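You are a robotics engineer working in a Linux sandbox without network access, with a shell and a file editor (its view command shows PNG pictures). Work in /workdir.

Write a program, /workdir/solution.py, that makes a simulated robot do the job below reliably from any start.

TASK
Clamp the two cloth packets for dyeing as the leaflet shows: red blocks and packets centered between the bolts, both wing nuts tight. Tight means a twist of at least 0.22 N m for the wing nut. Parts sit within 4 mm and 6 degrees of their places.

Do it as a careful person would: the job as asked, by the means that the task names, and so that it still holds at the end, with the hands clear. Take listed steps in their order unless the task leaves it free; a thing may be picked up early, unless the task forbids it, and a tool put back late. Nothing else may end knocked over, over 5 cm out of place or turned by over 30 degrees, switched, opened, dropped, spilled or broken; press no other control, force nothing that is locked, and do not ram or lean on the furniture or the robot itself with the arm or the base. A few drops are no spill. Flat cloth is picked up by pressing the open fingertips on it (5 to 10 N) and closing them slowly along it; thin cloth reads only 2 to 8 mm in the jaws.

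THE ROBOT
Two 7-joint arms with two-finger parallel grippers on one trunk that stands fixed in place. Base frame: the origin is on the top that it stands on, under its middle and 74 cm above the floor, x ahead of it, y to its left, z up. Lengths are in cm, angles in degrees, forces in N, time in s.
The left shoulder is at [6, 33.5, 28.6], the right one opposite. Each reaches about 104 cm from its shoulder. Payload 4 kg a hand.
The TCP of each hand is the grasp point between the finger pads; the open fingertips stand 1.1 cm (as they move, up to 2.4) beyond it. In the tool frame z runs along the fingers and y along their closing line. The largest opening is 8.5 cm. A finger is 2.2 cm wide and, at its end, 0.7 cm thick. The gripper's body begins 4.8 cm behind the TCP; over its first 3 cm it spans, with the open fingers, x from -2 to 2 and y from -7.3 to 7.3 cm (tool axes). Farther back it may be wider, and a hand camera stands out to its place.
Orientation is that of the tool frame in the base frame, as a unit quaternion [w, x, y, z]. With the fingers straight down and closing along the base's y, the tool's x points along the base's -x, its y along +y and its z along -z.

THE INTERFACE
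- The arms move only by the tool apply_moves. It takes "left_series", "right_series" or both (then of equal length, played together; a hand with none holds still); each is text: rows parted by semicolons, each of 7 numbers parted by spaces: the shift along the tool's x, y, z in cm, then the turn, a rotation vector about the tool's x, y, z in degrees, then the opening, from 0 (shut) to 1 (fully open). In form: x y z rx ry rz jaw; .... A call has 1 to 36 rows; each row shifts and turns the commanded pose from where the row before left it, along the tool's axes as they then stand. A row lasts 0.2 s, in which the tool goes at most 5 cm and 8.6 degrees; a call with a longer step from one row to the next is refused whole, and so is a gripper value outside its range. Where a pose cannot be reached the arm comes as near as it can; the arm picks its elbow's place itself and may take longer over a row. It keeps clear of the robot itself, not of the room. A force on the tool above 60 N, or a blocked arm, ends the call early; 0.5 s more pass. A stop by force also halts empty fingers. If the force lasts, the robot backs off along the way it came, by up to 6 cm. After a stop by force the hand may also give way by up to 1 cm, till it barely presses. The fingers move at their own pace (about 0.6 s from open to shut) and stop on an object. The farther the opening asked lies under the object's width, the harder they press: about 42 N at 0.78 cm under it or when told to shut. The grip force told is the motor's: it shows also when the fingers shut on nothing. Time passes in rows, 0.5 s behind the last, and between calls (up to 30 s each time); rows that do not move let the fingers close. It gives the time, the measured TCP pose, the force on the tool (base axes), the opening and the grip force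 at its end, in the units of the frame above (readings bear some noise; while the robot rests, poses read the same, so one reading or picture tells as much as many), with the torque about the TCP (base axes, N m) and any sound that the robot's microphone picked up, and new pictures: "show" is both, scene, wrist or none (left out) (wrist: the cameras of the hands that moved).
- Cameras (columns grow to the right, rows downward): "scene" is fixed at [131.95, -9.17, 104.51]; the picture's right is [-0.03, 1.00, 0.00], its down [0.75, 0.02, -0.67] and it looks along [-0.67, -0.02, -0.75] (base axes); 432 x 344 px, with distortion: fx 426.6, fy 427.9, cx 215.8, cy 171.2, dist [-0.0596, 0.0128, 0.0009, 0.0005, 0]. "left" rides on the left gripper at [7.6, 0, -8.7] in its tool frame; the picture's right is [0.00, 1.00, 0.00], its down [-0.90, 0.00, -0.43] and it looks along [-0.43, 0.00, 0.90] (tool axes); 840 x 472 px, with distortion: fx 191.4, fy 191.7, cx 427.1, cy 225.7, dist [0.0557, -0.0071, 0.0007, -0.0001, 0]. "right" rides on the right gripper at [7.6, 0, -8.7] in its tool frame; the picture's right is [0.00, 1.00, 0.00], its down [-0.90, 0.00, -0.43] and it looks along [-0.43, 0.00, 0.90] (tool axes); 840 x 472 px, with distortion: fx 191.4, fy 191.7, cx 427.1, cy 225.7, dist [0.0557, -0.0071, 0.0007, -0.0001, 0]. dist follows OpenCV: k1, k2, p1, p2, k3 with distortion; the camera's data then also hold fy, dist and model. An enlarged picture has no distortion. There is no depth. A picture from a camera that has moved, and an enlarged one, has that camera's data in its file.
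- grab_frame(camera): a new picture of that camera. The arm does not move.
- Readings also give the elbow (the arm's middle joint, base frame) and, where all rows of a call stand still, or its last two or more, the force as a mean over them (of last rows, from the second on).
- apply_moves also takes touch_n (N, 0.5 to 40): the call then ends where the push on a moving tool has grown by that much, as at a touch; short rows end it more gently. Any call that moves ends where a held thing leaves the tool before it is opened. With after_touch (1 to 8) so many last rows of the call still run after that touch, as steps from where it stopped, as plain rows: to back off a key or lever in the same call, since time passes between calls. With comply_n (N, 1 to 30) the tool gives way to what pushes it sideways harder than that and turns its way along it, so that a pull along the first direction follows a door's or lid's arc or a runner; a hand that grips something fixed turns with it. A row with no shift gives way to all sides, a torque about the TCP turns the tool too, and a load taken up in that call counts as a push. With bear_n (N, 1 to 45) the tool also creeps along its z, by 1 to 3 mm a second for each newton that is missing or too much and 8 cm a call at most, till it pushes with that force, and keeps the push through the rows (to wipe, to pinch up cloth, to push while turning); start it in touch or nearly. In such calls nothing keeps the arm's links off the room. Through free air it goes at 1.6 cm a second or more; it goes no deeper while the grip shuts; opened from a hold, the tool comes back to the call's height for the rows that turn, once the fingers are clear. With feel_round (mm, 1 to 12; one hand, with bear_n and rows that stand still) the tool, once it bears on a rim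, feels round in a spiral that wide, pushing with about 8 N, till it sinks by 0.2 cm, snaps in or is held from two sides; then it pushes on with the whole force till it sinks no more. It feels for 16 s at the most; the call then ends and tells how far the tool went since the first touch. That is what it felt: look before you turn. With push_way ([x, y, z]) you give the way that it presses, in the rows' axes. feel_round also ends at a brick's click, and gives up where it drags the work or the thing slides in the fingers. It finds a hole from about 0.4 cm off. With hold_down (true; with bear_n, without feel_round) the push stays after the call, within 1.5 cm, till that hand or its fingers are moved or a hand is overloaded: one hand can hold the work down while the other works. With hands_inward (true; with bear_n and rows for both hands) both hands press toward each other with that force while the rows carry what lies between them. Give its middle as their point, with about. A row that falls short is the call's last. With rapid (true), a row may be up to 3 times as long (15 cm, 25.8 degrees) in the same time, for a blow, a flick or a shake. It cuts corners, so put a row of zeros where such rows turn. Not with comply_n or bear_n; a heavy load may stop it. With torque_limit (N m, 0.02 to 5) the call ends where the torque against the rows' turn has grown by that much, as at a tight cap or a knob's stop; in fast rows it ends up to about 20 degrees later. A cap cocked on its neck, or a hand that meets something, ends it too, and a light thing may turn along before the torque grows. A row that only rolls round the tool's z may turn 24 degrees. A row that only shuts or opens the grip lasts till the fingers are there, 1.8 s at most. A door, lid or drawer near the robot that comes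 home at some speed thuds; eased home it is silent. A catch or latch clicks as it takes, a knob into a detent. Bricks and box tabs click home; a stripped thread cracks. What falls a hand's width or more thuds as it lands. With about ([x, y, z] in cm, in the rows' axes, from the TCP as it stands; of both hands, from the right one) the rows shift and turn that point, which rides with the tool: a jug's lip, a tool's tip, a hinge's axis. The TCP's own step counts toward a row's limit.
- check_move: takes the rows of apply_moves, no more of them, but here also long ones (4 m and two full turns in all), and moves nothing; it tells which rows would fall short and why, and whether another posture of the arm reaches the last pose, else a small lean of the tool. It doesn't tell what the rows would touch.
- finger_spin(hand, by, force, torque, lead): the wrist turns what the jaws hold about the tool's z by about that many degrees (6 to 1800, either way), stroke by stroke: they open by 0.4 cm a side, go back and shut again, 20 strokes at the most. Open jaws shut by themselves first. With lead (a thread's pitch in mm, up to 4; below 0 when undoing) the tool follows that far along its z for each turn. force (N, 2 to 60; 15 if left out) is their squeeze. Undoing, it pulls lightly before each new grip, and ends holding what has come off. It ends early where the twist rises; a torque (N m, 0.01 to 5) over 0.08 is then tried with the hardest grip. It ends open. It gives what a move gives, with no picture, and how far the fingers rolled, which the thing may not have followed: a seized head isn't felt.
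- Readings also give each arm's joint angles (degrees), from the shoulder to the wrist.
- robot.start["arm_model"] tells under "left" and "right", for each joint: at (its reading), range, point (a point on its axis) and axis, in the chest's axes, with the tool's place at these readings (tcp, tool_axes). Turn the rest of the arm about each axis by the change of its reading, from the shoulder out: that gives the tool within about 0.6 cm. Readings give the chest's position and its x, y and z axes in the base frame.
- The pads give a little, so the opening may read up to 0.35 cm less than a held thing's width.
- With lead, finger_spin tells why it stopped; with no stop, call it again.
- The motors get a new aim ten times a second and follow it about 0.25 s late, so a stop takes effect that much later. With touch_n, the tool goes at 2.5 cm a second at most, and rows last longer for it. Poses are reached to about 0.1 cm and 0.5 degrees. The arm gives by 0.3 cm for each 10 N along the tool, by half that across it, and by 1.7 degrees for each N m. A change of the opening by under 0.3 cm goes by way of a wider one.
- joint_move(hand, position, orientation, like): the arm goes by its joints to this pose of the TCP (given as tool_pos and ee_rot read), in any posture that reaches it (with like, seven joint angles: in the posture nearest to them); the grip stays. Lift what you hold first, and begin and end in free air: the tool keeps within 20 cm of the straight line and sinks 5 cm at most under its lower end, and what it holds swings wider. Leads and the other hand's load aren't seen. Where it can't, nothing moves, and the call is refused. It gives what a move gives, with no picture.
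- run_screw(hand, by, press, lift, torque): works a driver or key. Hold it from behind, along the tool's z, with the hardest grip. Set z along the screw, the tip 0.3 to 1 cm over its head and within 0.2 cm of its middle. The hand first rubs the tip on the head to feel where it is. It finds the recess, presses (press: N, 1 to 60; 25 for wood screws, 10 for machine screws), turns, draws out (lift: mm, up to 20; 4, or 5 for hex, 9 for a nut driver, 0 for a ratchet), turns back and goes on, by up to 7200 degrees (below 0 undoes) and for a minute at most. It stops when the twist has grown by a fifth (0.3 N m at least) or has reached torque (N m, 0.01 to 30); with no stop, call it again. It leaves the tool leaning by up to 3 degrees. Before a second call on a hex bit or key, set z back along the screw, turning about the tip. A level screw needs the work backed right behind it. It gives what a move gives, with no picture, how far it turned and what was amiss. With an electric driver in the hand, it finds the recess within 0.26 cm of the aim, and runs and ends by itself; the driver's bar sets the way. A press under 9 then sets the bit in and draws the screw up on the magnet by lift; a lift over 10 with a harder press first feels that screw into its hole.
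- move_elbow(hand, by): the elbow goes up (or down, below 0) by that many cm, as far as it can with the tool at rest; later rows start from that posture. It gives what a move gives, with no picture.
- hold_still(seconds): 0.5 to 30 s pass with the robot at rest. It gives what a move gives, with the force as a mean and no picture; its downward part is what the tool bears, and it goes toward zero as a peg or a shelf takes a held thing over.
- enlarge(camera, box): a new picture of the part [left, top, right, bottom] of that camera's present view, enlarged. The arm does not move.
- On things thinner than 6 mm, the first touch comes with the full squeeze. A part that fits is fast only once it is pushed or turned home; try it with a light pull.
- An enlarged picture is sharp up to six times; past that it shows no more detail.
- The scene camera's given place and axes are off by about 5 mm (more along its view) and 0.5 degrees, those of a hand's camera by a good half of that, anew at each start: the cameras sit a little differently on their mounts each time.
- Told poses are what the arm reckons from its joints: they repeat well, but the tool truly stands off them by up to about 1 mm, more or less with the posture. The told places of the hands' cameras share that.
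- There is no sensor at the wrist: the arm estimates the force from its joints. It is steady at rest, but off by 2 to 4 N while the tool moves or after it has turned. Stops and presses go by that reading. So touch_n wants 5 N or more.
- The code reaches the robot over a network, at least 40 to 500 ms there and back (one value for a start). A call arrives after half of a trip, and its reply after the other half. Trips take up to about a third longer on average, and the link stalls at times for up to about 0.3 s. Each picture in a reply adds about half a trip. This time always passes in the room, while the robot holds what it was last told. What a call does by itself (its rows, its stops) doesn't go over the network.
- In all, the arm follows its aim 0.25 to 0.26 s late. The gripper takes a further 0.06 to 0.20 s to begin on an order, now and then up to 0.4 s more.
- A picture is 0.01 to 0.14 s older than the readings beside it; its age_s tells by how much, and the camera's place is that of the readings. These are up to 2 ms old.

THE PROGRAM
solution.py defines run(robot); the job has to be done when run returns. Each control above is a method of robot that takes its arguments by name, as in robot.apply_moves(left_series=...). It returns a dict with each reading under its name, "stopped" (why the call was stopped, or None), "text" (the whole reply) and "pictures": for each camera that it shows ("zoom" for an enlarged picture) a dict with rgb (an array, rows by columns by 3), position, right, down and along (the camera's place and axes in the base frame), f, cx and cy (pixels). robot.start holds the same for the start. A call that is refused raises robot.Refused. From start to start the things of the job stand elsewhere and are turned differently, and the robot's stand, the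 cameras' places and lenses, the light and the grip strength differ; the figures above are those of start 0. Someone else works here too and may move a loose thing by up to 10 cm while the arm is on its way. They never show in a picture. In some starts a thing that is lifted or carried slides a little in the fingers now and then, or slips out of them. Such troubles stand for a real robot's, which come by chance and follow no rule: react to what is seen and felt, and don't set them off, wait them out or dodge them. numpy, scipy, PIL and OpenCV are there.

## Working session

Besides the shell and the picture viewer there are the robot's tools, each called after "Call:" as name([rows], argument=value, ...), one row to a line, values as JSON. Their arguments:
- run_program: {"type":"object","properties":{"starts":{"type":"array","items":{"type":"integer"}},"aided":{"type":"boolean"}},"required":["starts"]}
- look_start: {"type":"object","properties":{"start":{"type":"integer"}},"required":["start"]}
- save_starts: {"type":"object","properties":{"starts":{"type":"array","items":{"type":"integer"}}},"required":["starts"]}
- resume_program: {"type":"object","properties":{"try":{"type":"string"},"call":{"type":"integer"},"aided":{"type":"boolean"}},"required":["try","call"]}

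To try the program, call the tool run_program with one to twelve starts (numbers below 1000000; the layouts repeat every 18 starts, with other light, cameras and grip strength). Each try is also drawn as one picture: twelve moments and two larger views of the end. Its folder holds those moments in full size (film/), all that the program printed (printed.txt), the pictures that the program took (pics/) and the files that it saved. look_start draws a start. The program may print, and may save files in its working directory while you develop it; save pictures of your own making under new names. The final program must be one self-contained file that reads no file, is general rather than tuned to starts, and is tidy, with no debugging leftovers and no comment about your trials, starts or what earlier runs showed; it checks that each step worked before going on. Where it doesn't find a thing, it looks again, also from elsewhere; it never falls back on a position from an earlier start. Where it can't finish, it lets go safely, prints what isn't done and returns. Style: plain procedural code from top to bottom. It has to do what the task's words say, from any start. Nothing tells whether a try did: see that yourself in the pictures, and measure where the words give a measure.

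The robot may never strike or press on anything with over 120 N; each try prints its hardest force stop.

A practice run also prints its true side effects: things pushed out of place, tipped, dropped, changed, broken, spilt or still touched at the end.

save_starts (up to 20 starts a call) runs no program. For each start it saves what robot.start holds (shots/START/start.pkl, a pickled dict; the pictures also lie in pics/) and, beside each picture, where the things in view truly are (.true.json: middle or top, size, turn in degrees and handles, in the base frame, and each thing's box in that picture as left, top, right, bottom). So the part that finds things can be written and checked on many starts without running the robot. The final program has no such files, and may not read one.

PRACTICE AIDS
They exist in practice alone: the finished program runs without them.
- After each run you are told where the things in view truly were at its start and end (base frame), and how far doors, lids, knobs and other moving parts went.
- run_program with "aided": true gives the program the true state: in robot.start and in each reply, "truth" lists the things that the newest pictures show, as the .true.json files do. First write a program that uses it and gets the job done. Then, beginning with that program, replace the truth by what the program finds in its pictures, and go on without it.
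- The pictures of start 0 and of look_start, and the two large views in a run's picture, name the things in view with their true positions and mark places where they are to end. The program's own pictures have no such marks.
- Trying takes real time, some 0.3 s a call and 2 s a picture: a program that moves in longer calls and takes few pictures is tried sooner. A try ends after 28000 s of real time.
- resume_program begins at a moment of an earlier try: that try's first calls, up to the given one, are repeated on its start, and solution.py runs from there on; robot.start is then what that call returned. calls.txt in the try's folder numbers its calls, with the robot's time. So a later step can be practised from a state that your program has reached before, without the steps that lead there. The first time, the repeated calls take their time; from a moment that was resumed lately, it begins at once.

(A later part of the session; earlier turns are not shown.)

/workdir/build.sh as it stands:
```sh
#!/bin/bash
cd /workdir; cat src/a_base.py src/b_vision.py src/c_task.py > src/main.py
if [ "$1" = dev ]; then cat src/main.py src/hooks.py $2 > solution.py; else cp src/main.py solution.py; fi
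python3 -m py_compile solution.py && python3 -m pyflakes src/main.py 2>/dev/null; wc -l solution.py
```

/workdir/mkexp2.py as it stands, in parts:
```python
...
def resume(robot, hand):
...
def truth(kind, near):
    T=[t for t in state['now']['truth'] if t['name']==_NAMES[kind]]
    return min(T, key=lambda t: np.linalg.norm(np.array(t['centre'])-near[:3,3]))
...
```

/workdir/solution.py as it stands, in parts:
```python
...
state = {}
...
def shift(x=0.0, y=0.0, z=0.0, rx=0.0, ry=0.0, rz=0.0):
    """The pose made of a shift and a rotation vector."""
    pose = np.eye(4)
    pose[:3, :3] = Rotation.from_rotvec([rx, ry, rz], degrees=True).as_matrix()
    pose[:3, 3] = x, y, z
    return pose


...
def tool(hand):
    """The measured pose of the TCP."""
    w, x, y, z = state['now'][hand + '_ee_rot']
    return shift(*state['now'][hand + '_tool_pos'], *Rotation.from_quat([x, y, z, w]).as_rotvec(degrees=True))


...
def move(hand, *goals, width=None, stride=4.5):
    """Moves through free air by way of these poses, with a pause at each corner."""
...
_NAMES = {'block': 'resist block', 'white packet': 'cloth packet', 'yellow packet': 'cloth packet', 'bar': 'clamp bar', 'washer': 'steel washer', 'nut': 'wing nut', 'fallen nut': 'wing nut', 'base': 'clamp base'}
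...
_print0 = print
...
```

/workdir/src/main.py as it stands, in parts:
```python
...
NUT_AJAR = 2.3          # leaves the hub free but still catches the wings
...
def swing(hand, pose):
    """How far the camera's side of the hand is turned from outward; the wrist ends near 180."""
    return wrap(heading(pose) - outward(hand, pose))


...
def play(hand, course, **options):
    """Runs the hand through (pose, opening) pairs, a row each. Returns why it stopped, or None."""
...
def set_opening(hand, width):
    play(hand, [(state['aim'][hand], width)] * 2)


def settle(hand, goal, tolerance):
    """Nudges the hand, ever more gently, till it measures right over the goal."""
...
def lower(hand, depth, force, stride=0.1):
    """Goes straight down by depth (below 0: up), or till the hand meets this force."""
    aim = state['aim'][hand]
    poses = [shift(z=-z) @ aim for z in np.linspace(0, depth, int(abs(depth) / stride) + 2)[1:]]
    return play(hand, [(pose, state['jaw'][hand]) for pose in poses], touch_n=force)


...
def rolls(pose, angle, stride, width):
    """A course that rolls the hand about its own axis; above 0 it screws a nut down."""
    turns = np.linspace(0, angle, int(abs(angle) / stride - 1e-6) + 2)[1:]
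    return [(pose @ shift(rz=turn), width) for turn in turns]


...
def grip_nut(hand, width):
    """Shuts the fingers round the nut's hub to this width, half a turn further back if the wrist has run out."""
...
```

```bash
cd /workdir && cat src/hooks.py hist.py mkexp2.py dev/e2.py fin.py ev.py
```

```text
# ======== development hooks (not in the final program)
import pickle as _pk, time as _time, traceback as _tb
_LOG = open('log.txt', 'w')
_REC = []
np.set_printoptions(precision=2, suppress=True, linewidth=200)
def _log(*a):
    print('%6.1f' % state.get('now', {}).get('t', 0), *a, file=_LOG, flush=True)
def _fmt(v):
    if isinstance(v, np.ndarray) and v.shape == (4, 4):
        if v[2, 2] < 0: n = numbers(v @ FINGERS_DOWN); return 'D[%.2f %.2f %.2f|h%.1f t%.1f]' % (*v[:3, 3], heading(v), tilt(v))
        return '[%.2f %.2f %.2f|h%.1f t%.1f]' % (*v[:3, 3], heading(v), tilt(v))
    if isinstance(v, dict): return 'view%s' % v.get('n', '')
    if isinstance(v, (list, tuple)): return '(' + ' '.join(_fmt(x) for x in v) + ')'
    if isinstance(v, np.ndarray) and v.size > 8: return 'arr'
    if isinstance(v, float): return '%.2f' % v
    return str(v)
_NAMES = {'block': 'resist block', 'white packet': 'cloth packet', 'yellow packet': 'cloth packet', 'bar': 'clamp bar', 'washer': 'steel washer', 'nut': 'wing nut', 'fallen nut': 'wing nut', 'base': 'clamp base'}
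def _true(kind, near):
    T = [t for t in state['now'].get('truth') or [] if t['name'] == _NAMES[kind]]
    if not T or near is None: return ''
    t = min(T, key=lambda t: np.linalg.norm(np.array(t['centre']) - near[:3, 3]))
    return 'TRUE %s y%s t%s z%s' % (t['centre'], t['yaw'], t['tilt'], t['foot_top_z'][0])
_N = [0]
_call0 = call
_prev = {}
def call(name, **a):
    r = _call0(name, **a); _N[0] += 1
    for h in HANDS:
        if h + '_series' in a:
            _log('   #%d' % _N[0], h[0], len(a[h + '_series'].split(';')), {k: v for k, v in a.items() if 'series' not in k} or '', _fmt(tool(h)), 'w', r[h + '_grip_width'], 'F', r[h + '_force'], 'Tz', r[h + '_wrist_torque'][2], 'J', ' '.join('%.0f' % j for j in r[h + '_joint angles']), (r['stopped'] or '')[:150],
                 [l for l in r['text'].split('\n') if not l.startswith(('left', 'right', 'chest', 't:', 'stopped'))] or '')
    if name == 'move_elbow': _log('   #%d ELBOW' % _N[0], a['hand'], _fmt(tool(a['hand'])), r[a['hand'] + '_joint angles'], r[a['hand'] + '_elbow'], r['stopped'], [l for l in r['text'].split('\n') if not l.startswith(('left', 'right', 'chest', 't:', 'stopped'))] or '')
    if name == 'joint_move': _log('   #%d JOINT' % _N[0], a['hand'], _fmt(tool(a['hand'])), r[a['hand'] + '_joint angles'], r['stopped'])
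    if r.get('truth'):
        s = sorted((t['name'][-6:], *t['centre'], t.get('yaw'), t.get('tilt')) for t in r['truth'] if t['name'] in _NAMES.values())
        ch = [x for x in s if x not in _prev]
        _prev.update({x: 1 for x in s})
        if ch: _log('        truth', ' '.join('%s(%s %s %s y%s t%s)' % x for x in ch))
    return r
_as_view0 = as_view
def as_view(picture, camera):
    v = _as_view0(picture, camera); v['n'] = _N[0]
    _REC.append(dict(n=_N[0], camera=camera, pic={k: x for k, x in picture.items() if k != 'rgb'}, now={k: x for k, x in state['now'].items() if k not in ('pictures', 'text', 'arm_model')},
                     st=_pk.dumps({k: state[k] for k in ('base', 'mat', 'top', 'nuts', 'washers', 'held', 'mount', 'mat_tone', 'shoulder')})))
    return v
def _wrap(name):
    f = globals()[name]
    def g(*a, **k):
        t0 = _time.process_time()
        if name in ('install', 'run_down', 'tighten', 'set_down', 'put_on', 'let_go', 'calibrate', 'park'): _log('==', name, _fmt(a))
        r = f(*a, **k)
        x = ''
        if name == 'measure': x = _true(a[1], r if r is not None else a[2])
        if name == 'measure_held': x = 'cm' + ('d ' + str(numbers(between(a[2], r))) if r is not None else '') + ' ' + _true(a[1], a[2])
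        if name in ('fix_base', 'fix_bolt', 'calibrate', 'sight_bolt'): x = _fmt(state['base']) + ' ' + _true('base', state['base'])
        if name == 'reach_nut': x = str(state['nuts'])
        if name == 'find_mat': x = _fmt(state['mat'])
        if name == 'calibrate': x += str(numbers(state['mount'][a[0]]))
        if name == 'fit':
            if a[2]: _log('      fit', a[1], 'share %.2f' % r[1])
        elif name == 'find_circle': _log('      circle', _fmt(a[0]), a[2], _fmt(r))
        else: _log(name, _fmt(a), '->', _fmt(r), x, 'c%.1f' % (_time.process_time() - t0))
        return r
    globals()[name] = g
for _n in 'still_there free_place install run_down tighten set_down stand_up put_on let_go calibrate measure measure_held fix_base fix_bolt find_mat fit find_circle spot plan_grasp pick reach_nut torque hold_base turn_nut find_on_clamp'.split(): _wrap(_n)
_print0 = print
def print(*a, **k):
    if 'file' not in k: _print0('%.0f' % state['now']['t'], *[str(x)[:110] for x in a]); _log('!!', *a)
    else: _print0(*a, **k)
_run0 = run
def run(robot):
    try: _run0(robot)
    except Exception:
        _log(_tb.format_exc()); _print0(_tb.format_exc()[-400:])
    _pk.dump(_REC, open('rec.pkl', 'wb'))
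"""hist.py RUN [T0]: offsets of the stack in the base's frame whenever they change by >= 0.1"""
import sys,re,glob,numpy as np
for d in sorted(glob.glob('/workdir/runs/'+sys.argv[1]+'*')):
    P={};last=None;stage='';callline=''
    print(d)
    for l in open(d+'/log.txt'):
        if '== ' in l and ('install' in l or 'run_down' in l or 'tighten' in l): stage=l.split('==')[1].strip()
        if re.search(r'#\d+ ',l): callline=re.sub(r' +',' ',re.sub(r' F .*','',l.rstrip()))
        if ' truth ' in l:
            for m in re.finditer(r'(p base| block|mp bar|packet)\((\S+) (\S+) (\S+) y(\S+) t(\S+)\)',l):
                x=[float(m[i]) for i in (2,3,4,5)];k={'p base':'base','mp bar':'bar'}.get(m[1])
                if m[1]==' block': k='b0' if 3.7<x[2]<4.2 else 'b1' if 8.1<x[2]<8.7 else None
                if m[1]=='packet': k='p0' if 5.2<x[2]<5.6 else 'p1' if 6.8<x[2]<7.2 else None
                if k:P[k]=x
            if 'b1' in P and 'base' in P and 'bar' in P and P['bar'][2]<10:
                b=P['base']; o=np.array([np.array(P[k][:2])-b[:2] for k in ('b0','p0','p1','b1')]).mean(axis=0)
                cur=np.r_[o,b[:2]]
                if last is None or np.abs(cur-last)[:2].max()>0.085 or np.abs(cur-last)[2:].max()>0.15:
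                    last=cur; print('  stack %.2f %.2f  base %.1f %.1f y%.0f pk y%.0f |'%(*o,*b[:2],b[3],P['p0'][3]),stage,'|',callline[:90])
"""mkexp2.py exp.py RUN:CALL ... : solution.py that resumes with the state recorded at or before CALL (chosen by robot time)"""
import sys,pickle,glob,base64,os
import numpy as np
f=sys.argv[1]; S={}
s0=pickle.load(open('/workdir/shots/0/start.pkl','rb'))
for a in sys.argv[2:]:
    run,n=a.split(':'); n=int(n)
    d=glob.glob(f'/workdir/runs/{run}*')[0];R=[r for r in pickle.load(open(d+'/rec.pkl','rb')) if r['n']<=n]
    st=pickle.loads(R[-1]['st']); st.setdefault('washers',{1,-1} if st['top']>10.8 else set())
    st['wrist_way']={h:-np.sign(np.dot(s0['arm_model'][h]['axis'][6],s0['arm_model'][h]['tool_axes'][2])) for h in ('left','right')}
    t=[float(l.split()[1]) for l in open(d+'/calls.txt') if l.split()[0]==str(n)][0]
    S[t]=(a,n,st)
os.system('/workdir/build.sh dev >/dev/null')
open('/workdir/solution.py','a').write(f'''
import base64
_S=_pk.loads(base64.b64decode({base64.b64encode(pickle.dumps(S))!r}))
def resume(robot, hand):
    name,n,st=_S[min(_S,key=lambda t: abs(t-robot.start['t']))]
    state.clear(); state.update(st)
    state.update(robot=robot, now=dict(robot.start), working={{hand}}, aim={{}}, jaw={{}}, lens={{}}, held=None)
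    _N[0]=n
    call('hold_still', seconds=0.5)
    for h in HANDS:
        v=look(h); state['lens'][h]=dict(v, in_tool=between(tool(h), v['told']))
        state['aim'][h], state['jaw'][h] = tool(h), opening(h)
    return name
def truth(kind, near):
    T=[t for t in state['now']['truth'] if t['name']==_NAMES[kind]]
    return min(T, key=lambda t: np.linalg.norm(np.array(t['centre'])-near[:3,3]))
'''+open(f).read()+'''
_run0 = experiment
''')
def experiment(robot):
    resume(robot,'left')
    install('nut',11.7,-1, carried=True)
    state['nuts'][-1]=NUT_STARTED
    keep_trying(run_down,-1)
    tighten_both()
    let_go()
    for h in HANDS: park(h)
"""fin.py RUNPREFIX : last true offsets of the parts in the base's frame (aided runs)"""
import sys,re,glob,numpy as np
for d in sorted(glob.glob('/workdir/runs/'+sys.argv[1]+'*')):
    P={};first=None
    def rep(P):
        b=P['base'];a=np.radians(b[3]);u=np.array([np.cos(a),np.sin(a)]);v=np.array([-u[1],u[0]])
        o=[]
        for k in ('blk0','pk0','pk1','blk1','bar'):
            if k in P:
                e=np.array(P[k][:2])-b[:2];o.append('%s(%.1f %.1f%s)'%(k,e@u,e@v,'' if 'blk' in k else ' %.0f'%((P[k][3]-b[3]+90)%180-90)))
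        return 'y%.0f '%b[3]+' '.join(o)
    for l in open(d+'/log.txt'):
        if '== tighten' in l and first is None: first=rep(P)
        if 'truth' in l:
            for m in re.finditer(r'(p base| block|mp bar|packet)\((\S+) (\S+) (\S+) y(\S+) t(\S+)\)',l):
                x=[float(m[i]) for i in (2,3,4,5)];k={'p base':'base','mp bar':'bar'}.get(m[1])
                if m[1]==' block': k='blk0' if 3.7<x[2]<4.2 else 'blk1' if 8.1<x[2]<8.7 else None
                if m[1]=='packet': k='pk0' if 5.2<x[2]<5.6 else 'pk1' if 6.8<x[2]<7.2 else None
                if k:P[k]=x
    print(d[-12:],'before',first,'\n             after ',rep(P))
"""ev.py log T0 T1 : compact log"""
import sys,re
for l in open(sys.argv[1]):
    try: t=float(l.split()[0])
    except: continue
    if not float(sys.argv[2])<=t<=float(sys.argv[3]) or re.search(r' spot | fit | circle |plan_grasp| put_on \(.*->|install \(.*->',l): continue
    l=re.sub(r' J [-\d ]+',' ',l.rstrip()); l=re.sub(r' c\d+\.\d$','',l); l=re.sub(r' +',' ',l).replace("{'touch_n': ","t").replace('}','')
    print(l[:int(sys.argv[4]) if len(sys.argv)>4 else 150])
```

```bash
cd /workdir && python3 hist.py 035 && grep -n "put_on" runs/035_start409/log.txt | head -30
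```

```text
/workdir/runs/035_start402
  stack 0.08 0.00  base 47.0 2.5 y45 pk y45 | install (block 7.80 0) |  147.6 #81 r 21 {'touch_n': 6} D[47.01 2.39 10.18|h44.5 t0.2] w 4.61
  stack 0.10 0.10  base 47.0 2.5 y45 pk y45 | install (nut 11.70 1) |  279.9 #163 l 13 {'touch_n': 6} D[52.68 8.09 14.20|h96.6 t0.4] w 1.45
  stack -0.00 0.13  base 47.2 2.4 y44 pk y44 | install (nut 11.70 1) |  286.8 #164 l 32 {'bear_n': 4} D[52.89 7.99 14.14|h-153.5 t0.6] w 1.45
  stack 0.02 0.03  base 47.2 2.5 y44 pk y43 | install (nut 11.70 -1) |  427.4 #221 l 32 {'bear_n': 4} D[41.47 -3.11 14.30|h-171.1 t0.3] w 1.45
  stack 0.07 0.13  base 47.1 2.4 y43 pk y43 | tighten (-1 60) |  557.5 #279 r 1 D[41.34 -3.06 13.77|h39.6 t0.2] w 5.45
  stack -0.03 0.13  base 47.2 2.4 y43 pk y43 | tighten (-1 60) |  563.8 #284 r 2 D[41.35 -3.08 13.76|h24.6 t0.2] w 5.37
  stack 0.07 0.13  base 47.2 2.4 y43 pk y43 | tighten (-1 120) |  816.2 #453 r 1 D[41.39 -3.13 13.74|h39.9 t0.1] w 1.45
/workdir/runs/035_start403
  stack 0.03 0.05  base 51.5 -5.0 y90 pk y90 | install (block 7.80 0) |  153.3 #87 r 20 {'touch_n': 6} D[51.51 -4.94 10.17|h90.0 t0.2] w 4.48
  stack 0.13 0.08  base 51.4 -4.9 y90 pk y90 | install (nut 11.70 1) |  286.9 #175 l 13 {'touch_n': 6} D[51.37 3.20 14.15|h91.9 t0.5] w 1.44
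  stack 0.03 0.13  base 51.5 -4.9 y90 pk y89 | run_down (1) |  334.4 #193 l 10 D[51.42 2.98 14.19|h-124.1 t0.3] w 2.32
  stack 0.08 0.25  base 51.6 -5.1 y89 pk y90 | install (nut 11.70 -1) |  433.7 #237 l 14 {'touch_n': 6} D[51.40 -13.07 14.21|h78.8 t0.3] w 1.44
  stack 0.08 0.15  base 51.6 -5.0 y89 pk y90 | install (nut 11.70 -1) |  440.6 #238 l 32 {'bear_n': 4} D[51.37 -13.06 14.15|h-171.1 t0.7] w 1.44
  stack -0.03 0.22  base 51.7 -5.1 y89 pk y89 | tighten (-1 120) |  708.3 #388 r 11 D[51.51 -13.10 13.78|h110.9 t0.2] w 1.44
/workdir/runs/035_start409
  stack 0.08 0.03  base 47.0 2.5 y45 pk y45 | install (block 7.80 0) |  185.3 #81 r 20 {'touch_n': 6} D[46.98 2.46 10.10|h44.8 t0.1] w 4.61
  stack -0.13 0.28  base 47.0 2.5 y45 pk y46 | install (nut 11.70 1) |  356.2 #161 l 13 {'touch_n': 6} D[52.64 8.20 14.17|h96.6 t0.3] w 1.44
  stack -0.18 0.22  base 47.2 2.6 y44 pk y45 | tighten (1 120) | 1010.6 #447 l 8 {'torque_limit': 0.9} D[52.97 8.10 13.80|h8.4 t0.5] w 1.56
74:  64.8 == put_on (right block 3.30 0)
90:  78.8 put_on (right block 3.30 0) -> None  c0.1
119: 101.9 == put_on (right white packet 4.60 0)
131: 115.2 put_on (right white packet 4.60 0) -> None  c0.1
159: 137.3 == put_on (right yellow packet 6.20 0)
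171: 151.1 put_on (right yellow packet 6.20 0) -> None  c0.1
201: 173.0 == put_on (right block 7.80 0)
215: 186.9 put_on (right block 7.80 0) -> None  c0.2
248: 220.6 == put_on (right bar 9.10 0)
274: 246.2 put_on (right bar 9.10 0) -> None  c0.2
303: 273.6 == put_on (left washer 10.70 1)
322: 289.9 put_on (left washer 10.70 1) -> None  c0.1
348: 309.8 == put_on (left washer 10.70 -1)
361: 324.6 put_on (left washer 10.70 -1) -> None  c0.1
387: 345.3 == put_on (left nut 11.70 1)
405: 365.3 put_on (left nut 11.70 1) -> None  c0.3
519: 535.0 == put_on (left nut 11.70 -1)
551: 563.4 put_on (left nut 11.70 -1) -> None  c0.3
```

```bash
cd /workdir && sed -n 385,412p runs/035_start409/log.txt | cut -c1-420; ls runs/035_start409 runs/035_start409/film; sed -n 158,164p runs/035_start409/calls.txt | cut -c1-600
```

```text
 345.3         truth ng nut(69.6 19.4 6.0 y85.0 t0)
 345.3 pick (left nut [69.65 19.41 1.10|h84.9 t0.0] view151) -> D[-0.00 0.00 2.55|h-22.5 t0.0]  c0.2
 345.3 == put_on (left nut 11.70 1)
 349.9    #158 l 18  D[53.28 3.93 15.47|h96.2 t0.4] w 1.44 F [-1.5, -0.8, -0.5] Tz -0.09 J 45 42 25 77 -19 65 -114  
 349.9         truth ng nut(53.3 3.9 14.0 y119.0 t0)
 349.9       fit yellow share 0.59
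 349.9       fit yellow share 0.59
 349.9       fit yellow share 0.59
 349.9       fit rgb share 0.74
 349.9 measure_held (view159 nut [53.28 3.91 12.92|h118.7 t0.4]) -> [53.26 3.90 12.93|h118.7 t0.4] cmd [-0.    0.03  0.01  0.    0.   -0.01] TRUE [53.3, 3.9, 14.0] y119.0 t0 z12.9 c0.2
 349.9       circle view159 1.2 [52.72 8.18 10.80|h44.8 t0.0]
 349.9       circle view159 0.31 [52.65 8.17 11.80|h44.8 t0.0]
 349.9 fix_bolt (view159 1) -> True [46.97 2.53 1.10|h44.8 t0.0] TRUE [47.0, 2.5, 6.4] y45.0 t0 z1.1 c0.0
 352.8    #160 l 5  D[52.68 8.20 14.92|h96.6 t0.3] w 1.44 F [0.2, -1.8, 0.8] Tz -0.11 J 43 39 26 84 -18 61 -110  
 352.8         truth ng nut(52.7 8.2 13.4 y119.0 t0)
 356.2    #161 l 13 {'touch_n': 6} D[52.64 8.20 14.17|h96.6 t0.3] w 1.44 F [-1.0, 1.0, 0.3] Tz 0.04 J 42 40 25 84 -19 60 -110 stopped in row 12 (left hand): the force on the tool changed by as much as was asked; the commanded pose now lies on the row's line, as far along as t 
 356.2         truth  block(46.8 2.9 8.4 y19.0 t0) mp bar(47.0 2.6 9.9 y45.0 t0) ng nut(52.7 8.2 12.7 y119.0 t0) packet(46.8 2.7 5.4 y46.0 t0) packet(46.8 2.9 7.0 y46.0 t0) washer(41.3 -3.1 10.8 y48.0 t0) washer(52.7 8.2 10.8 y69.0 t0)
 363.6    #162 l 32 {'bear_n': 4} D[52.63 8.20 14.05|h-153.5 t0.5] w 1.44 F [-0.6, 0.0, 2.8] Tz 0.11 J 6 44 -39 83 30 63 103  
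 363.6         truth ng nut(52.7 8.2 12.6 y-131.0 t0) packet(46.8 2.8 7.0 y46.0 t0)
 365.3    #163 l 2  D[52.54 8.23 13.88|h-153.5 t0.5] w 5.35 F [-2.0, 0.6, -1.7] Tz 0.01 J 6 44 -39 83 30 62 103  
 365.3 put_on (left nut 11.70 1) -> None  c0.3
 370.3    #164 l 20  D[45.92 11.84 17.74|h-28.5 t0.3] w 5.35 F [-0.6, 0.7, -2.4] Tz -0.02 J 21 27 -10 97 5 56 -4  
 370.3       circle view165 0.425 [52.68 8.18 12.80|h44.8 t0.0]
 370.3 measure (view165 nut [52.65 8.17 11.70|h44.8 t0.0] 0.90) -> [52.68 8.18 11.70|h49.2 t0.0] TRUE [52.7, 8.2, 12.6] y-131.0 t0 z11.5 c0.0
 370.3 find_on_clamp (left nut 11.70 1) -> [52.68 8.18 11.70|h49.2 t0.0]  c0.1
 370.3 install (nut 11.70 1) -> None  c1.5
 370.3 == run_down (1)
 372.2    #166 l 1  D[45.92 11.84 17.74|h-28.5 t0.3] w 5.35 F [0.0, 0.9, -2.3] Tz -0.01 J 21 27 -10 97 5 56 -4  
runs/035_start409:
calls.txt
film
film.png
log.txt
pics
printed.txt
rec.pkl
solution.py

runs/035_start409/film:
00_0s.png
01_32s.png
02_90s.png
03_132s.png
04_191s.png
05_257s.png
06_392s.png
07_535s.png
08_663s.png
09_776s.png
10_958s.png
11_1088s.png
158 349.9 s apply_moves
159 350.4 s enlarge
160 352.8 s apply_moves
161 356.2 s apply_moves
162 363.6 s apply_moves
163 365.3 s apply_moves
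164 370.3 s apply_moves
```

```bash
cd /workdir && cat > dev/e3.py <<'E'
def show(tag):
    T=[t for t in state['now']['truth'] if t['name'] in _NAMES.values() and abs(t['centre'][0]-state['base'][0,3])<9 and abs(t['centre'][1]-state['base'][1,3])<9]
    T.sort(key=lambda t:t['centre'][2])
    _print0(tag, '%.2f %.2f %.2f'%tuple(tool('left')[:3,3]), state['now']['left_force'], state['now']['left_grip_width'], ' '.join('%s(%.1f %.1f)'%(t['name'][-3:],*t['centre'][:2]) for t in T if 'washer' not in t['name']))
def experiment(robot):
    resume(robot,'left')
    state['jaw']['left']=0
    show('start')
    move('left', shift(z=-0.45)@state['aim']['left'], stride=0.2); show('near')
    for i in range(10):
        move('left', shift(z=-0.05)@state['aim']['left']); show(i)
E
python3 mkexp2.py dev/e3.py 035_start409:160 && tail -5 solution.py
```

```text
    move('left', shift(z=-0.45)@state['aim']['left'], stride=0.2); show('near')
    for i in range(10):
        move('left', shift(z=-0.05)@state['aim']['left']); show(i)

_run0 = experiment
```

Call:
resume_program(try="035_start409", call=160, aided=true)

```text
start 409: the program ran to its end; ended at 369 s after 14 calls; force stops 0; side effects: clamp nut is still touched; picture: runs/036_start409/film.png
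truly, at the start (base frame, cm): resist block middle [42.1, -19.5, 1.8], turned 45.0 degrees; cloth packet middle [27.2, -10.3, 1.9], turned 48.0 degrees; cloth packet middle [33.2, -16.3, 1.9], turned 41.0 degrees; resist block middle [35.8, -27.2, 1.8], turned -11.0 degrees; clamp bar middle [55.3, -12.5, 1.9], turned 22.0 degrees; steel washer middle [69.7, 8.1, 2.0], turned 45.0 degrees; steel washer middle [64.0, 13.8, 2.0], turned 45.0 degrees; wing nut middle [76.0, 14.5, 2.2], turned -100.0 degrees; wing nut middle [69.7, 19.4, 2.2], turned 85.0 degrees; clamp leaflet middle [27.7, 19.1, 13.3], turned 46.0 degrees; clamp base middle [47.0, 2.5, 6.4], turned 45.0 degrees; project board middle [49.9, -0.4, 1.0], turned 45.0 degrees
truly, at the end (base frame, cm): resist block middle [47.0, 2.7, 3.9], turned 75.0 degrees; cloth packet middle [47.0, 2.6, 5.4], turned 45.0 degrees; cloth packet middle [47.0, 2.7, 7.0], turned 45.0 degrees; resist block middle [47.0, 2.8, 8.4], turned 19.0 degrees; clamp bar middle [47.0, 2.6, 9.9], turned 45.0 degrees; steel washer middle [41.3, -3.1, 10.8], turned 46.0 degrees; steel washer middle [52.6, 8.2, 10.8], turned 68.0 degrees; wing nut middle [76.0, 14.5, 2.2], turned -100.0 degrees; wing nut middle [52.7, 8.2, 12.7], turned 119.0 degrees; clamp base middle [47.0, 2.5, 6.4], turned 45.0 degrees; project board middle [49.9, -0.4, 1.0], turned 45.0 degrees; clamp leaflet middle [27.7, 19.1, 13.3], turned 46.0 degrees
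start 52.67 8.21 14.94 [0.3, -1.4, 0.5] 1.44 ock(47.1 2.6) ket(47.1 2.5) ase(47.0 2.5) ket(47.1 2.6) ock(47.2 2.7) bar(47.2 2.5) nut(52.7 8.2)
near 52.68 8.22 14.41 [-0.2, -1.0, -0.7] 1.44 ock(47.1 2.6) ket(47.1 2.5) ase(47.0 2.5) ket(47.1 2.6) ock(47.2 2.7) bar(47.2 2.5) nut(52.7 8.2)
0 52.65 8.22 14.41 [-0.3, -1.1, -0.5] 1.44 ock(47.1 2.6) ket(47.1 2.5) ase(47.0 2.5) ket(47.1 2.6) ock(47.2 2.7) bar(47.2 2.5) nut(52.7 8.2)
1 52.65 8.17 14.30 [1.3, -1.7, -0.2] 1.44 ock(47.0 2.7) ket(47.0 2.6) ase(47.0 2.5) ket(47.0 2.7) ock(47.0 2.8) bar(47.0 2.6) nut(52.7 8.2)
2 52.64 8.18 14.30 [1.2, -2.5, -0.4] 1.44 ock(47.0 2.7) ket(47.0 2.6) ase(47.0 2.5) ket(47.0 2.7) ock(47.0 2.8) bar(47.0 2.6) nut(52.7 8.2)
3 52.64 8.22 14.16 [0.5, -2.1, 0.2] 1.44 ock(47.0 2.7) ket(47.0 2.6) ase(47.0 2.5) ket(47.0 2.7) ock(47.0 2.8) bar(47.0 2.6) nut(52.7 8.2)
4 52.64 8.22 14.16 [0.3, -0.8, -0.2] 1.44 ock(47.0 2.7) ket(47.0 2.6) ase(47.0 2.5) ket(47.0 2.7) ock(47.0 2.8) bar(47.0 2.6) nut(52.7 8.2)
5 52.64 8.22 14.16 [0.1, -0.7, 0.3] 1.44 ock(47.0 2.7) ket(47.0 2.6) ase(47.0 2.5) ket(47.0 2.7) ock(47.0 2.8) bar(47.0 2.6) nut(52.7 8.2)
6 52.64 8.22 14.16 [-0.6, -0.6, 2.6] 1.44 ock(47.0 2.7) ket(47.0 2.6) ase(47.0 2.5) ket(47.0 2.7) ock(47.0 2.8) bar(47.0 2.6) nut(52.7 8.2)
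7 52.64 8.22 14.16 [-0.6, -0.6, 2.8] 1.44 ock(47.0 2.7) ket(47.0 2.6) ase(47.0 2.5) ket(47.0 2.7) ock(47.0 2.8) bar(47.0 2.6) nut(52.7 8.2)
8 52.64 8.22 14.16 [-1.1, -0.4, 4.5] 1.44 ock(47.0 2.7) ket(47.0 2.6) ase(47.0 2.5) ket(47.0 2.7) ock(47.0 2.8) bar(47.0 2.6) nut(52.7 8.2)
9 52.64 8.22 14.16 [-1.0, -0.4, 4.5] 1.44 ock(47.0 2.7) ket(47.0 2.6) ase(47.0 2.5) ket(47.0 2.7) ock(47.0 2.8) bar(47.0 2.6) nut(52.7 8.2)
```

```bash
cd /workdir && cat > dev/show.py <<'E'
def show(tag, hand='left'):
    T=[t for t in state['now']['truth'] if t['name'] in _NAMES.values() and abs(t['centre'][0]-state['base'][0,3])<9 and abs(t['centre'][1]-state['base'][1,3])<9]
    T.sort(key=lambda t:t['centre'][2])
    _print0(tag, '%.2f %.2f %.2f'%tuple(tool(hand)[:3,3]), state['now'][hand+'_force'], state['now'][hand+'_grip_width'], ' '.join('%s(%.1f %.1f%s)'%(t['name'][-3:],*t['centre'][:2], ' %.1f'%t['centre'][2] if t['name'][-3:] in ('nut','ase') else '') for t in T if 'washer' not in t['name'] and 'packet' not in t['name']))
E
cat dev/show.py > dev/e3.py; cat >> dev/e3.py <<'E'
def experiment(robot):
    resume(robot,'left')
    state['jaw']['left']=0
    show('start')
    set_opening('left',1.40); show('light %.1f'%state['now']['left_gripper_force'])
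    lower('left',1.2,6); show('down')
    for i in range(3):
        lower('left',-0.6,6); show('up')
        lower('left',1.0,6); show('down')
E
python3 mkexp2.py dev/e3.py 035_start409:160
```

```text
(no output)
```

Call:
resume_program(try="035_start409", call=160, aided=true)

```text
start 409: the program ran to its end; ended at 377 s after 11 calls; force stops 0; side effects: clamp washer is still touched; clamp nut is still touched; picture: runs/037_start409/film.png
truly, at the start (base frame, cm): resist block middle [42.1, -19.5, 1.8], turned 45.0 degrees; cloth packet middle [27.2, -10.3, 1.9], turned 48.0 degrees; cloth packet middle [33.2, -16.3, 1.9], turned 41.0 degrees; resist block middle [35.8, -27.2, 1.8], turned -11.0 degrees; clamp bar middle [55.3, -12.5, 1.9], turned 22.0 degrees; steel washer middle [69.7, 8.1, 2.0], turned 45.0 degrees; steel washer middle [64.0, 13.8, 2.0], turned 45.0 degrees; wing nut middle [76.0, 14.5, 2.2], turned -100.0 degrees; wing nut middle [69.7, 19.4, 2.2], turned 85.0 degrees; clamp leaflet middle [27.7, 19.1, 13.3], turned 46.0 degrees; clamp base middle [47.0, 2.5, 6.4], turned 45.0 degrees; project board middle [49.9, -0.4, 1.0], turned 45.0 degrees
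truly, at the end (base frame, cm): resist block middle [47.1, 2.6, 3.9], turned 75.0 degrees; cloth packet middle [47.1, 2.5, 5.4], turned 45.0 degrees; cloth packet middle [47.1, 2.6, 7.0], turned 45.0 degrees; resist block middle [47.1, 2.6, 8.4], turned 18.0 degrees; clamp bar middle [47.1, 2.5, 10.1], turned 45.0 degrees; steel washer middle [41.4, -3.1, 11.7], turned 45.0 degrees; steel washer middle [52.7, 8.2, 10.2], turned 68.0 degrees; wing nut middle [76.0, 14.5, 2.2], turned -100.0 degrees; wing nut middle [52.7, 8.2, 12.7], turned 119.0 degrees; clamp base middle [47.0, 2.5, 6.4], turned 45.0 degrees; project board middle [49.9, -0.4, 1.0], turned 45.0 degrees; clamp leaflet middle [27.7, 19.1, 13.3], turned 46.0 degrees
start 52.67 8.21 14.94 [0.3, -1.4, 0.5] 1.44 ock(47.1 2.6) ase(47.0 2.5 6.4) ock(47.2 2.7) bar(47.2 2.5) nut(52.7 8.2 13.4)
light 1.4 52.67 8.22 14.92 [-1.1, -1.2, -0.2] 1.44 ock(47.1 2.6) ase(47.0 2.5 6.4) ock(47.1 2.7) bar(47.1 2.5) nut(52.7 8.1 12.7)
down 52.67 8.25 13.72 [1.1, -0.1, 2.8] 1.44 ock(47.1 2.6) ase(47.0 2.5 6.4) ock(47.1 2.7) bar(47.1 2.5) nut(52.7 8.1 12.7)
up 52.59 8.22 14.28 [-1.2, -0.2, -1.0] 1.44 ock(47.1 2.6) ase(47.0 2.5 6.4) ock(47.1 2.7) bar(47.1 2.5) nut(52.6 8.2 13.1)
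down 52.60 8.25 13.30 [-1.3, 0.1, 0.7] 1.44 ock(47.1 2.6) ase(47.0 2.5 6.4) ock(47.1 2.7) bar(47.1 2.5) nut(52.6 8.2 12.7)
up 52.60 8.27 13.89 [1.4, -0.8, -1.1] 1.44 ock(47.1 2.6) ase(47.0 2.5 6.4) ock(47.1 2.7) bar(47.1 2.5) nut(52.6 8.2 13.3)
down 52.64 8.21 13.06 [1.0, 1.7, 4.2] 1.39 ock(47.1 2.6) ase(47.0 2.5 6.4) ock(47.1 2.7) bar(47.1 2.5) nut(52.7 8.2 12.7)
up 52.63 8.24 13.49 [-1.1, -0.2, -2.8] 1.44 ock(47.1 2.6) ase(47.0 2.5 6.4) ock(47.1 2.7) bar(47.0 2.4) nut(52.7 8.2 12.7)
down 52.65 8.22 12.88 [0.2, -0.4, 2.0] 1.39 ock(47.1 2.6) ase(47.0 2.5 6.4) ock(47.1 2.6) bar(47.1 2.5) nut(52.7 8.2 12.7)
```

```bash
cd /workdir && cat dev/show.py > dev/e3.py; cat >> dev/e3.py <<'E'
def experiment(robot):
    resume(robot,'left')
    state['jaw']['left']=0
    show('start')
    home=tool('left')
    for dx,dy in (0,0),(0,-0.05),(0,-0.1),(0.05,-0.05),(-0.05,-0.05),(0.05,-0.1),(-0.05,0),(0,0.05),(0,-0.05):
        settle('left', shift(dx,dy)@home, 0.03)
        p=tool('left')[:2,3]
        lower('left',1.2,6); show('%.2f %.2f'%tuple(p))
        move('left', shift(dx,dy)@home, stride=0.3); show('   up')
E
python3 mkexp2.py dev/e3.py 035_start409:160
```

```text
(no output)
```

Call:
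resume_program(try="035_start409", call=160, aided=true)

```text
start 409: the program ran to its end; ended at 433 s after 49 calls; force stops 0; side effects: clamp nut is still touched; picture: runs/038_start409/film.png
truly, at the start (base frame, cm): resist block middle [42.1, -19.5, 1.8], turned 45.0 degrees; cloth packet middle [27.2, -10.3, 1.9], turned 48.0 degrees; cloth packet middle [33.2, -16.3, 1.9], turned 41.0 degrees; resist block middle [35.8, -27.2, 1.8], turned -11.0 degrees; clamp bar middle [55.3, -12.5, 1.9], turned 22.0 degrees; steel washer middle [69.7, 8.1, 2.0], turned 45.0 degrees; steel washer middle [64.0, 13.8, 2.0], turned 45.0 degrees; wing nut middle [76.0, 14.5, 2.2], turned -100.0 degrees; wing nut middle [69.7, 19.4, 2.2], turned 85.0 degrees; clamp leaflet middle [27.7, 19.1, 13.3], turned 46.0 degrees; clamp base middle [47.0, 2.5, 6.4], turned 45.0 degrees; project board middle [49.9, -0.4, 1.0], turned 45.0 degrees
truly, at the end (base frame, cm): resist block middle [46.6, 3.3, 3.9], turned 75.0 degrees; cloth packet middle [46.5, 3.1, 5.4], turned 45.0 degrees; cloth packet middle [46.6, 3.3, 7.0], turned 45.0 degrees; resist block middle [46.6, 3.4, 8.4], turned 17.0 degrees; clamp bar middle [47.1, 2.9, 9.9], turned 44.0 degrees; steel washer middle [41.3, -2.7, 10.8], turned 51.0 degrees; steel washer middle [52.8, 8.4, 10.8], turned 79.0 degrees; wing nut middle [76.0, 14.5, 2.2], turned -100.0 degrees; wing nut middle [52.7, 8.2, 13.4], turned 119.0 degrees; clamp base middle [47.1, 2.9, 6.4], turned 44.0 degrees; project board middle [49.8, -0.4, 1.0], turned 45.0 degrees; clamp leaflet middle [27.7, 19.1, 13.3], turned 46.0 degrees
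start 52.67 8.21 14.94 [0.3, -1.4, 0.5] 1.44 ock(47.1 2.6) ase(47.0 2.5 6.4) ock(47.2 2.7) bar(47.2 2.5) nut(52.7 8.2 13.4)
52.67 8.21 52.66 8.18 14.17 [-0.5, 0.0, -0.2] 1.44 ock(47.0 2.8) ase(47.0 2.5 6.4) ock(47.0 2.9) bar(47.0 2.6) nut(52.7 8.2 12.7)
   up 52.65 8.23 14.97 [-0.5, 0.3, -0.7] 1.44 ock(47.0 2.8) ase(47.0 2.6 6.4) ock(47.0 2.9) bar(47.0 2.6) nut(52.7 8.2 13.5)
52.66 8.17 52.65 8.20 14.18 [0.7, -0.2, 0.9] 1.44 ock(47.1 2.7) ase(47.0 2.5 6.4) ock(47.1 2.8) bar(47.1 2.5) nut(52.7 8.2 12.7)
   up 52.72 8.07 14.92 [1.6, 0.3, -0.1] 1.44 ock(47.1 2.7) ase(47.0 2.5 6.4) ock(47.1 2.8) bar(47.1 2.5) nut(52.7 8.1 13.4)
52.69 8.10 52.68 8.21 14.16 [-0.1, -1.3, 1.4] 1.44 ock(47.1 2.7) ase(47.0 2.5 6.4) ock(47.1 2.8) bar(47.1 2.5) nut(52.7 8.2 12.7)
   up 52.68 8.05 14.98 [-0.3, -2.2, 0.1] 1.44 ock(47.1 2.7) ase(47.0 2.5 6.4) ock(47.1 2.8) bar(47.1 2.5) nut(52.7 8.0 13.5)
52.70 8.16 52.70 8.20 14.16 [0.7, 1.9, 1.6] 1.44 ock(47.1 2.7) ase(47.0 2.6 6.4) ock(47.1 2.8) bar(47.1 2.6) nut(52.7 8.2 12.7)
   up 52.75 8.08 15.01 [-0.8, 1.2, 0.4] 1.44 ock(47.2 2.7) ase(47.1 2.5 6.4) ock(47.2 2.7) bar(47.2 2.5) nut(52.8 8.1 13.5)
52.65 8.16 52.63 8.22 14.15 [0.7, 1.2, 0.7] 1.44 ock(46.9 2.9) ase(47.0 2.6 6.4) ock(46.9 3.1) bar(47.0 2.8) nut(52.6 8.3 12.7)
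   up 52.57 8.00 15.00 [-0.1, 0.3, -1.6] 1.44 ock(46.9 2.9) ase(47.0 2.6 6.4) ock(46.9 3.0) bar(47.0 2.7) nut(52.6 8.0 13.5)
52.72 8.12 52.70 8.18 14.16 [0.2, -0.6, 2.3] 1.44 ock(46.9 2.9) ase(47.0 2.6 6.4) ock(46.9 3.0) bar(47.0 2.7) nut(52.7 8.2 12.7)
   up 52.79 8.07 14.97 [0.4, 0.1, 0.8] 1.44 ock(47.0 2.9) ase(47.1 2.6 6.4) ock(47.0 3.0) bar(47.1 2.7) nut(52.8 8.1 13.5)
52.62 8.19 52.69 8.35 14.17 [-0.1, 1.9, 0.2] 1.44 ock(46.6 3.3) ase(47.0 2.8 6.4) ock(46.6 3.4) bar(46.9 2.7) nut(52.7 8.4 12.7)
   up 52.49 8.00 14.97 [-1.5, 1.1, -0.4] 1.44 ock(46.7 3.2) ase(47.0 2.7 6.4) ock(46.7 3.4) bar(46.9 2.7) nut(52.5 8.0 13.5)
52.65 8.28 52.79 8.46 14.15 [0.7, 1.2, 2.0] 1.44 ock(46.6 3.3) ase(47.1 2.9 6.4) ock(46.5 3.5) bar(47.1 2.9) nut(52.8 8.5 12.7)
   up 52.50 7.96 14.98 [2.2, -1.0, -0.3] 1.44 ock(46.6 3.3) ase(47.1 2.9 6.4) ock(46.6 3.5) bar(47.1 2.9) nut(52.5 8.0 13.5)
52.69 8.23 52.67 8.18 14.31 [0.7, 0.9, 0.7] 1.44 ock(46.6 3.3) ase(47.1 2.9 6.4) ock(46.6 3.4) bar(47.1 2.9) nut(52.7 8.2 12.8)
   up 52.72 8.18 14.91 [0.8, 1.4, -0.7] 1.44 ock(46.6 3.3) ase(47.1 2.9 6.4) ock(46.6 3.4) bar(47.1 2.9) nut(52.7 8.2 13.4)
```

```bash
cd /workdir && cat dev/show.py > dev/e3.py; cat >> dev/e3.py <<'E'
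def experiment(robot):
    resume(robot,'left')
    state['jaw']['left']=0
    show('start')
    move('left', shift(z=-0.47)@state['aim']['left'], stride=0.2); show('near')
    set_opening('left', NUT_AJAR); show('ajar')
    move('left', shift(z=-0.3)@state['aim']['left'], stride=0.2); show('down')
    for k in range(3):
        for i in range(2):
            grip_nut('left', NUT_AJAR)
            aim=state['aim']['left']
            stroke=min(120, swing('left',aim)+90)
            play('left', rolls(aim, stroke, 15, NUT_AJAR))
            t=truth('nut',tool('left'))
            show('%d %s %s %s'%(stroke,t['yaw'],t['tilt'],t['foot_top_z']))
E
python3 mkexp2.py dev/e3.py 035_start409:160
```

```text
(no output)
```

Call:
resume_program(try="035_start409", call=160, aided=true)

```text
start 409: the program ran to its end; ended at 390 s after 18 calls; force stops 0; side effects: clamp nut is still touched; picture: runs/039_start409/film.png
truly, at the start (base frame, cm): resist block middle [42.1, -19.5, 1.8], turned 45.0 degrees; cloth packet middle [27.2, -10.3, 1.9], turned 48.0 degrees; cloth packet middle [33.2, -16.3, 1.9], turned 41.0 degrees; resist block middle [35.8, -27.2, 1.8], turned -11.0 degrees; clamp bar middle [55.3, -12.5, 1.9], turned 22.0 degrees; steel washer middle [69.7, 8.1, 2.0], turned 45.0 degrees; steel washer middle [64.0, 13.8, 2.0], turned 45.0 degrees; wing nut middle [76.0, 14.5, 2.2], turned -100.0 degrees; wing nut middle [69.7, 19.4, 2.2], turned 85.0 degrees; clamp leaflet middle [27.7, 19.1, 13.3], turned 46.0 degrees; clamp base middle [47.0, 2.5, 6.4], turned 45.0 degrees; project board middle [49.9, -0.4, 1.0], turned 45.0 degrees
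truly, at the end (base frame, cm): resist block middle [47.0, 2.7, 3.9], turned 75.0 degrees; cloth packet middle [47.0, 2.6, 5.4], turned 45.0 degrees; cloth packet middle [47.0, 2.7, 7.0], turned 45.0 degrees; resist block middle [47.0, 2.8, 8.4], turned 19.0 degrees; clamp bar middle [47.0, 2.7, 9.9], turned 45.0 degrees; steel washer middle [41.3, -3.2, 10.8], turned 41.0 degrees; steel washer middle [52.6, 8.2, 10.8], turned 68.0 degrees; wing nut middle [76.0, 14.5, 2.2], turned -100.0 degrees; wing nut middle [52.7, 8.2, 12.5], turned -79.0 degrees; clamp base middle [47.0, 2.5, 6.4], turned 45.0 degrees; project board middle [49.9, -0.4, 1.0], turned 45.0 degrees; clamp leaflet middle [27.7, 19.1, 13.3], turned 46.0 degrees
start 52.67 8.21 14.94 [0.3, -1.4, 0.5] 1.44 ock(47.1 2.6) ase(47.0 2.5 6.4) ock(47.2 2.7) bar(47.2 2.5) nut(52.7 8.2 13.4)
near 52.61 8.23 14.38 [-0.8, -1.5, -0.2] 1.44 ock(47.1 2.6) ase(47.0 2.5 6.4) ock(47.2 2.7) bar(47.2 2.5) nut(52.6 8.3 12.9)
ajar 52.62 8.22 14.40 [0.2, -1.3, 0.0] 2.23 ock(47.0 2.7) ase(47.0 2.5 6.4) ock(47.0 2.8) bar(47.0 2.6) nut(52.7 8.1 12.7)
down 52.64 8.26 14.13 [0.2, -0.3, 0.5] 2.23 ock(47.0 2.7) ase(47.0 2.5 6.4) ock(47.0 2.8) bar(47.0 2.6) nut(52.7 8.1 12.7)
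120 15.0 0 [11.6, 13.7] 52.57 8.12 14.13 [-0.1, -1.9, -2.2] 2.28 ock(47.0 2.7) ase(47.0 2.5 6.4) ock(47.0 2.8) bar(47.0 2.6) nut(52.7 8.1 12.6)
95 -80.0 0 [11.6, 13.7] 52.64 8.24 14.15 [-0.8, -1.8, -0.4] 2.28 ock(47.0 2.7) ase(47.0 2.5 6.4) ock(47.0 2.8) bar(47.0 2.6) nut(52.7 8.1 12.6)
120 160.0 0 [11.5, 13.6] 52.64 8.15 14.11 [-1.1, -0.9, -1.7] 2.28 ock(47.0 2.7) ase(47.0 2.5 6.4) ock(47.0 2.8) bar(47.0 2.6) nut(52.7 8.1 12.6)
60 101.0 0 [11.5, 13.6] 52.64 8.20 14.06 [0.0, -1.2, -0.3] 2.33 ock(47.0 2.7) ase(47.0 2.5 6.4) ock(47.0 2.8) bar(47.0 2.6) nut(52.7 8.1 12.5)
120 -19.0 0 [11.5, 13.6] 52.63 8.18 14.15 [-0.7, -1.8, -0.1] 2.33 ock(47.0 2.7) ase(47.0 2.5 6.4) ock(47.0 2.8) bar(47.0 2.7) nut(52.7 8.2 12.5)
60 -79.0 0 [11.4, 13.5] 52.64 8.19 14.14 [-1.7, -0.9, -0.7] 2.33 ock(47.0 2.7) ase(47.0 2.5 6.4) ock(47.0 2.8) bar(47.0 2.7) nut(52.7 8.2 12.5)
```

```bash
cd /workdir && cat > dev/show.py <<'E'
def show(tag, hand='left'):
    T=[t for t in state['now']['truth'] if t['name'] in _NAMES.values() and abs(t['centre'][0]-state['base'][0,3])<9 and abs(t['centre'][1]-state['base'][1,3])<9]
    S=np.mean([t['centre'][:2] for t in T if 'block' in t['name'] or 'packet' in t['name']],axis=0)
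    _print0(tag, '%.2f %.2f %.2f'%tuple(tool(hand)[:3,3]), 'w', state['now'][hand+'_grip_width'], 'stack %.2f %.2f'%tuple(S), ' '.join('%s(%.1f %.1f%s)'%(t['name'][-3:],*t['centre'][:2], ' %.1f t%s'%(t['centre'][2],t['tilt']) if t['name'][-3:]=='nut' else ' y%s'%t['yaw']) for t in T if t['name'][-3:] in ('nut','ase')))
E
cat dev/show.py > dev/e3.py; cat >> dev/e3.py <<'E'
def experiment(robot):
    resume(robot,'left')
    state['jaw']['left']=0
    show('start')
    home=tool('left')
    for dx,dy,dz in (-0.05,0.02,0.25),(-0.1,0.05,0.25),(0.08,-0.12,0.25),(-0.1,-0.12,0.25),(-0.1,0.05,0.4),(-0.1,0.05,0.15):
        move('left', shift(dx,dy,-0.59+dz)@home, stride=0.3); show('near')
        set_opening('left', NUT_AJAR); show('  ajar')
        move('left', shift(-0.02,-0.04,-0.77)@home, stride=0.3)
        set_opening('left', 0); show('  grip')
        move('left', shift(-0.02,-0.04)@home, stride=0.3); show('  up')
E
python3 mkexp2.py dev/e3.py 035_start409:160
```

```text
(no output)
```

Call:
resume_program(try="035_start409", call=160, aided=true)

```text
start 409: the program ran to its end; ended at 402 s after 33 calls; force stops 0; side effects: clamp nut is still touched; picture: runs/040_start409/film.png
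truly, at the start (base frame, cm): resist block middle [42.1, -19.5, 1.8], turned 45.0 degrees; cloth packet middle [27.2, -10.3, 1.9], turned 48.0 degrees; cloth packet middle [33.2, -16.3, 1.9], turned 41.0 degrees; resist block middle [35.8, -27.2, 1.8], turned -11.0 degrees; clamp bar middle [55.3, -12.5, 1.9], turned 22.0 degrees; steel washer middle [69.7, 8.1, 2.0], turned 45.0 degrees; steel washer middle [64.0, 13.8, 2.0], turned 45.0 degrees; wing nut middle [76.0, 14.5, 2.2], turned -100.0 degrees; wing nut middle [69.7, 19.4, 2.2], turned 85.0 degrees; clamp leaflet middle [27.7, 19.1, 13.3], turned 46.0 degrees; clamp base middle [47.0, 2.5, 6.4], turned 45.0 degrees; project board middle [49.9, -0.4, 1.0], turned 45.0 degrees
truly, at the end (base frame, cm): resist block middle [47.0, 2.7, 3.9], turned 75.0 degrees; cloth packet middle [46.9, 2.6, 5.4], turned 46.0 degrees; cloth packet middle [47.0, 2.7, 7.0], turned 46.0 degrees; resist block middle [47.0, 2.8, 8.4], turned 19.0 degrees; clamp bar middle [47.0, 2.6, 9.9], turned 46.0 degrees; steel washer middle [41.4, -3.1, 10.8], turned 45.0 degrees; steel washer middle [52.5, 8.3, 10.8], turned 68.0 degrees; wing nut middle [76.0, 14.5, 2.2], turned -100.0 degrees; wing nut middle [52.6, 8.2, 13.4], turned 119.0 degrees; clamp base middle [47.0, 2.6, 6.4], turned 46.0 degrees; project board middle [49.8, -0.4, 1.0], turned 45.0 degrees; clamp leaflet middle [27.7, 19.1, 13.3], turned 46.0 degrees
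start 52.67 8.21 14.94 w 1.44 stack 47.12 2.60 nut(52.7 8.2 13.4 t0) ase(47.0 2.5 y45.0)
near 52.57 8.26 14.51 w 1.44 stack 47.12 2.60 nut(52.6 8.3 13.0 t0) ase(47.0 2.5 y45.0)
  ajar 52.58 8.25 14.54 w 2.23 stack 47.10 2.60 nut(52.7 8.1 12.7 t0) ase(47.0 2.5 y45.0)
  grip 52.63 8.22 14.16 w 1.44 stack 47.10 2.60 nut(52.7 8.2 12.7 t0) ase(47.0 2.5 y45.0)
  up 52.63 8.13 14.91 w 1.44 stack 47.07 2.60 nut(52.7 8.0 13.4 t1) ase(47.0 2.5 y45.0)
near 52.51 8.22 14.58 w 1.44 stack 47.07 2.60 nut(52.5 8.2 13.1 t1) ase(47.0 2.5 y45.0)
  ajar 52.50 8.23 14.57 w 2.28 stack 47.07 2.60 nut(52.7 8.1 12.7 t0) ase(47.0 2.5 y45.0)
  grip 52.66 8.24 14.14 w 1.44 stack 47.07 2.60 nut(52.7 8.2 12.7 t0) ase(47.0 2.5 y45.0)
  up 52.59 8.18 14.93 w 1.44 stack 47.07 2.60 nut(52.6 8.1 13.5 t1) ase(47.0 2.5 y45.0)
near 52.74 8.12 14.55 w 1.44 stack 47.07 2.60 nut(52.8 8.0 13.1 t1) ase(47.0 2.5 y45.0)
  ajar 52.73 8.12 14.55 w 2.28 stack 47.10 2.60 nut(52.7 8.2 12.7 t0) ase(47.0 2.5 y45.0)
  grip 52.68 8.25 14.13 w 1.44 stack 47.07 2.60 nut(52.7 8.2 12.7 t0) ase(47.0 2.5 y45.0)
  up 52.65 8.16 14.91 w 1.44 stack 47.07 2.60 nut(52.7 8.1 13.5 t1) ase(47.0 2.5 y45.0)
near 52.51 8.10 14.54 w 1.44 stack 47.07 2.60 nut(52.5 8.1 13.1 t1) ase(47.0 2.5 y45.0)
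  ajar 52.53 8.10 14.54 w 2.28 stack 47.07 2.60 nut(52.6 8.2 12.7 t0) ase(47.0 2.5 y45.0)
  grip 52.63 8.22 14.09 w 1.51 stack 47.07 2.60 nut(52.6 8.2 12.7 t0) ase(47.0 2.6 y45.0)
  up 52.61 8.14 14.89 w 1.44 stack 47.02 2.60 nut(52.6 8.1 13.4 t1) ase(47.0 2.5 y45.0)
near 52.53 8.33 14.66 w 1.44 stack 47.02 2.60 nut(52.5 8.3 13.3 t1) ase(47.0 2.5 y45.0)
  ajar 52.55 8.31 14.70 w 2.28 stack 47.02 2.60 nut(52.7 8.2 12.7 t0) ase(47.0 2.5 y45.0)
  grip 52.64 8.21 14.12 w 1.44 stack 47.00 2.60 nut(52.7 8.2 12.7 t0) ase(47.0 2.6 y45.0)
  up 52.68 8.14 14.93 w 1.44 stack 46.98 2.60 nut(52.7 8.2 13.5 t0) ase(47.0 2.6 y45.0)
near 52.51 8.25 14.47 w 1.44 stack 46.98 2.60 nut(52.5 8.3 13.0 t0) ase(47.0 2.6 y45.0)
  ajar 52.53 8.25 14.48 w 2.28 stack 46.98 2.60 nut(52.6 8.3 12.7 t0) ase(47.0 2.6 y45.0)
  grip 52.61 8.19 14.15 w 1.44 stack 46.98 2.65 nut(52.6 8.3 12.7 t0) ase(47.0 2.6 y45.0)
  up 52.63 8.17 14.89 w 1.44 stack 46.98 2.70 nut(52.6 8.2 13.4 t0) ase(47.0 2.6 y46.0)
```

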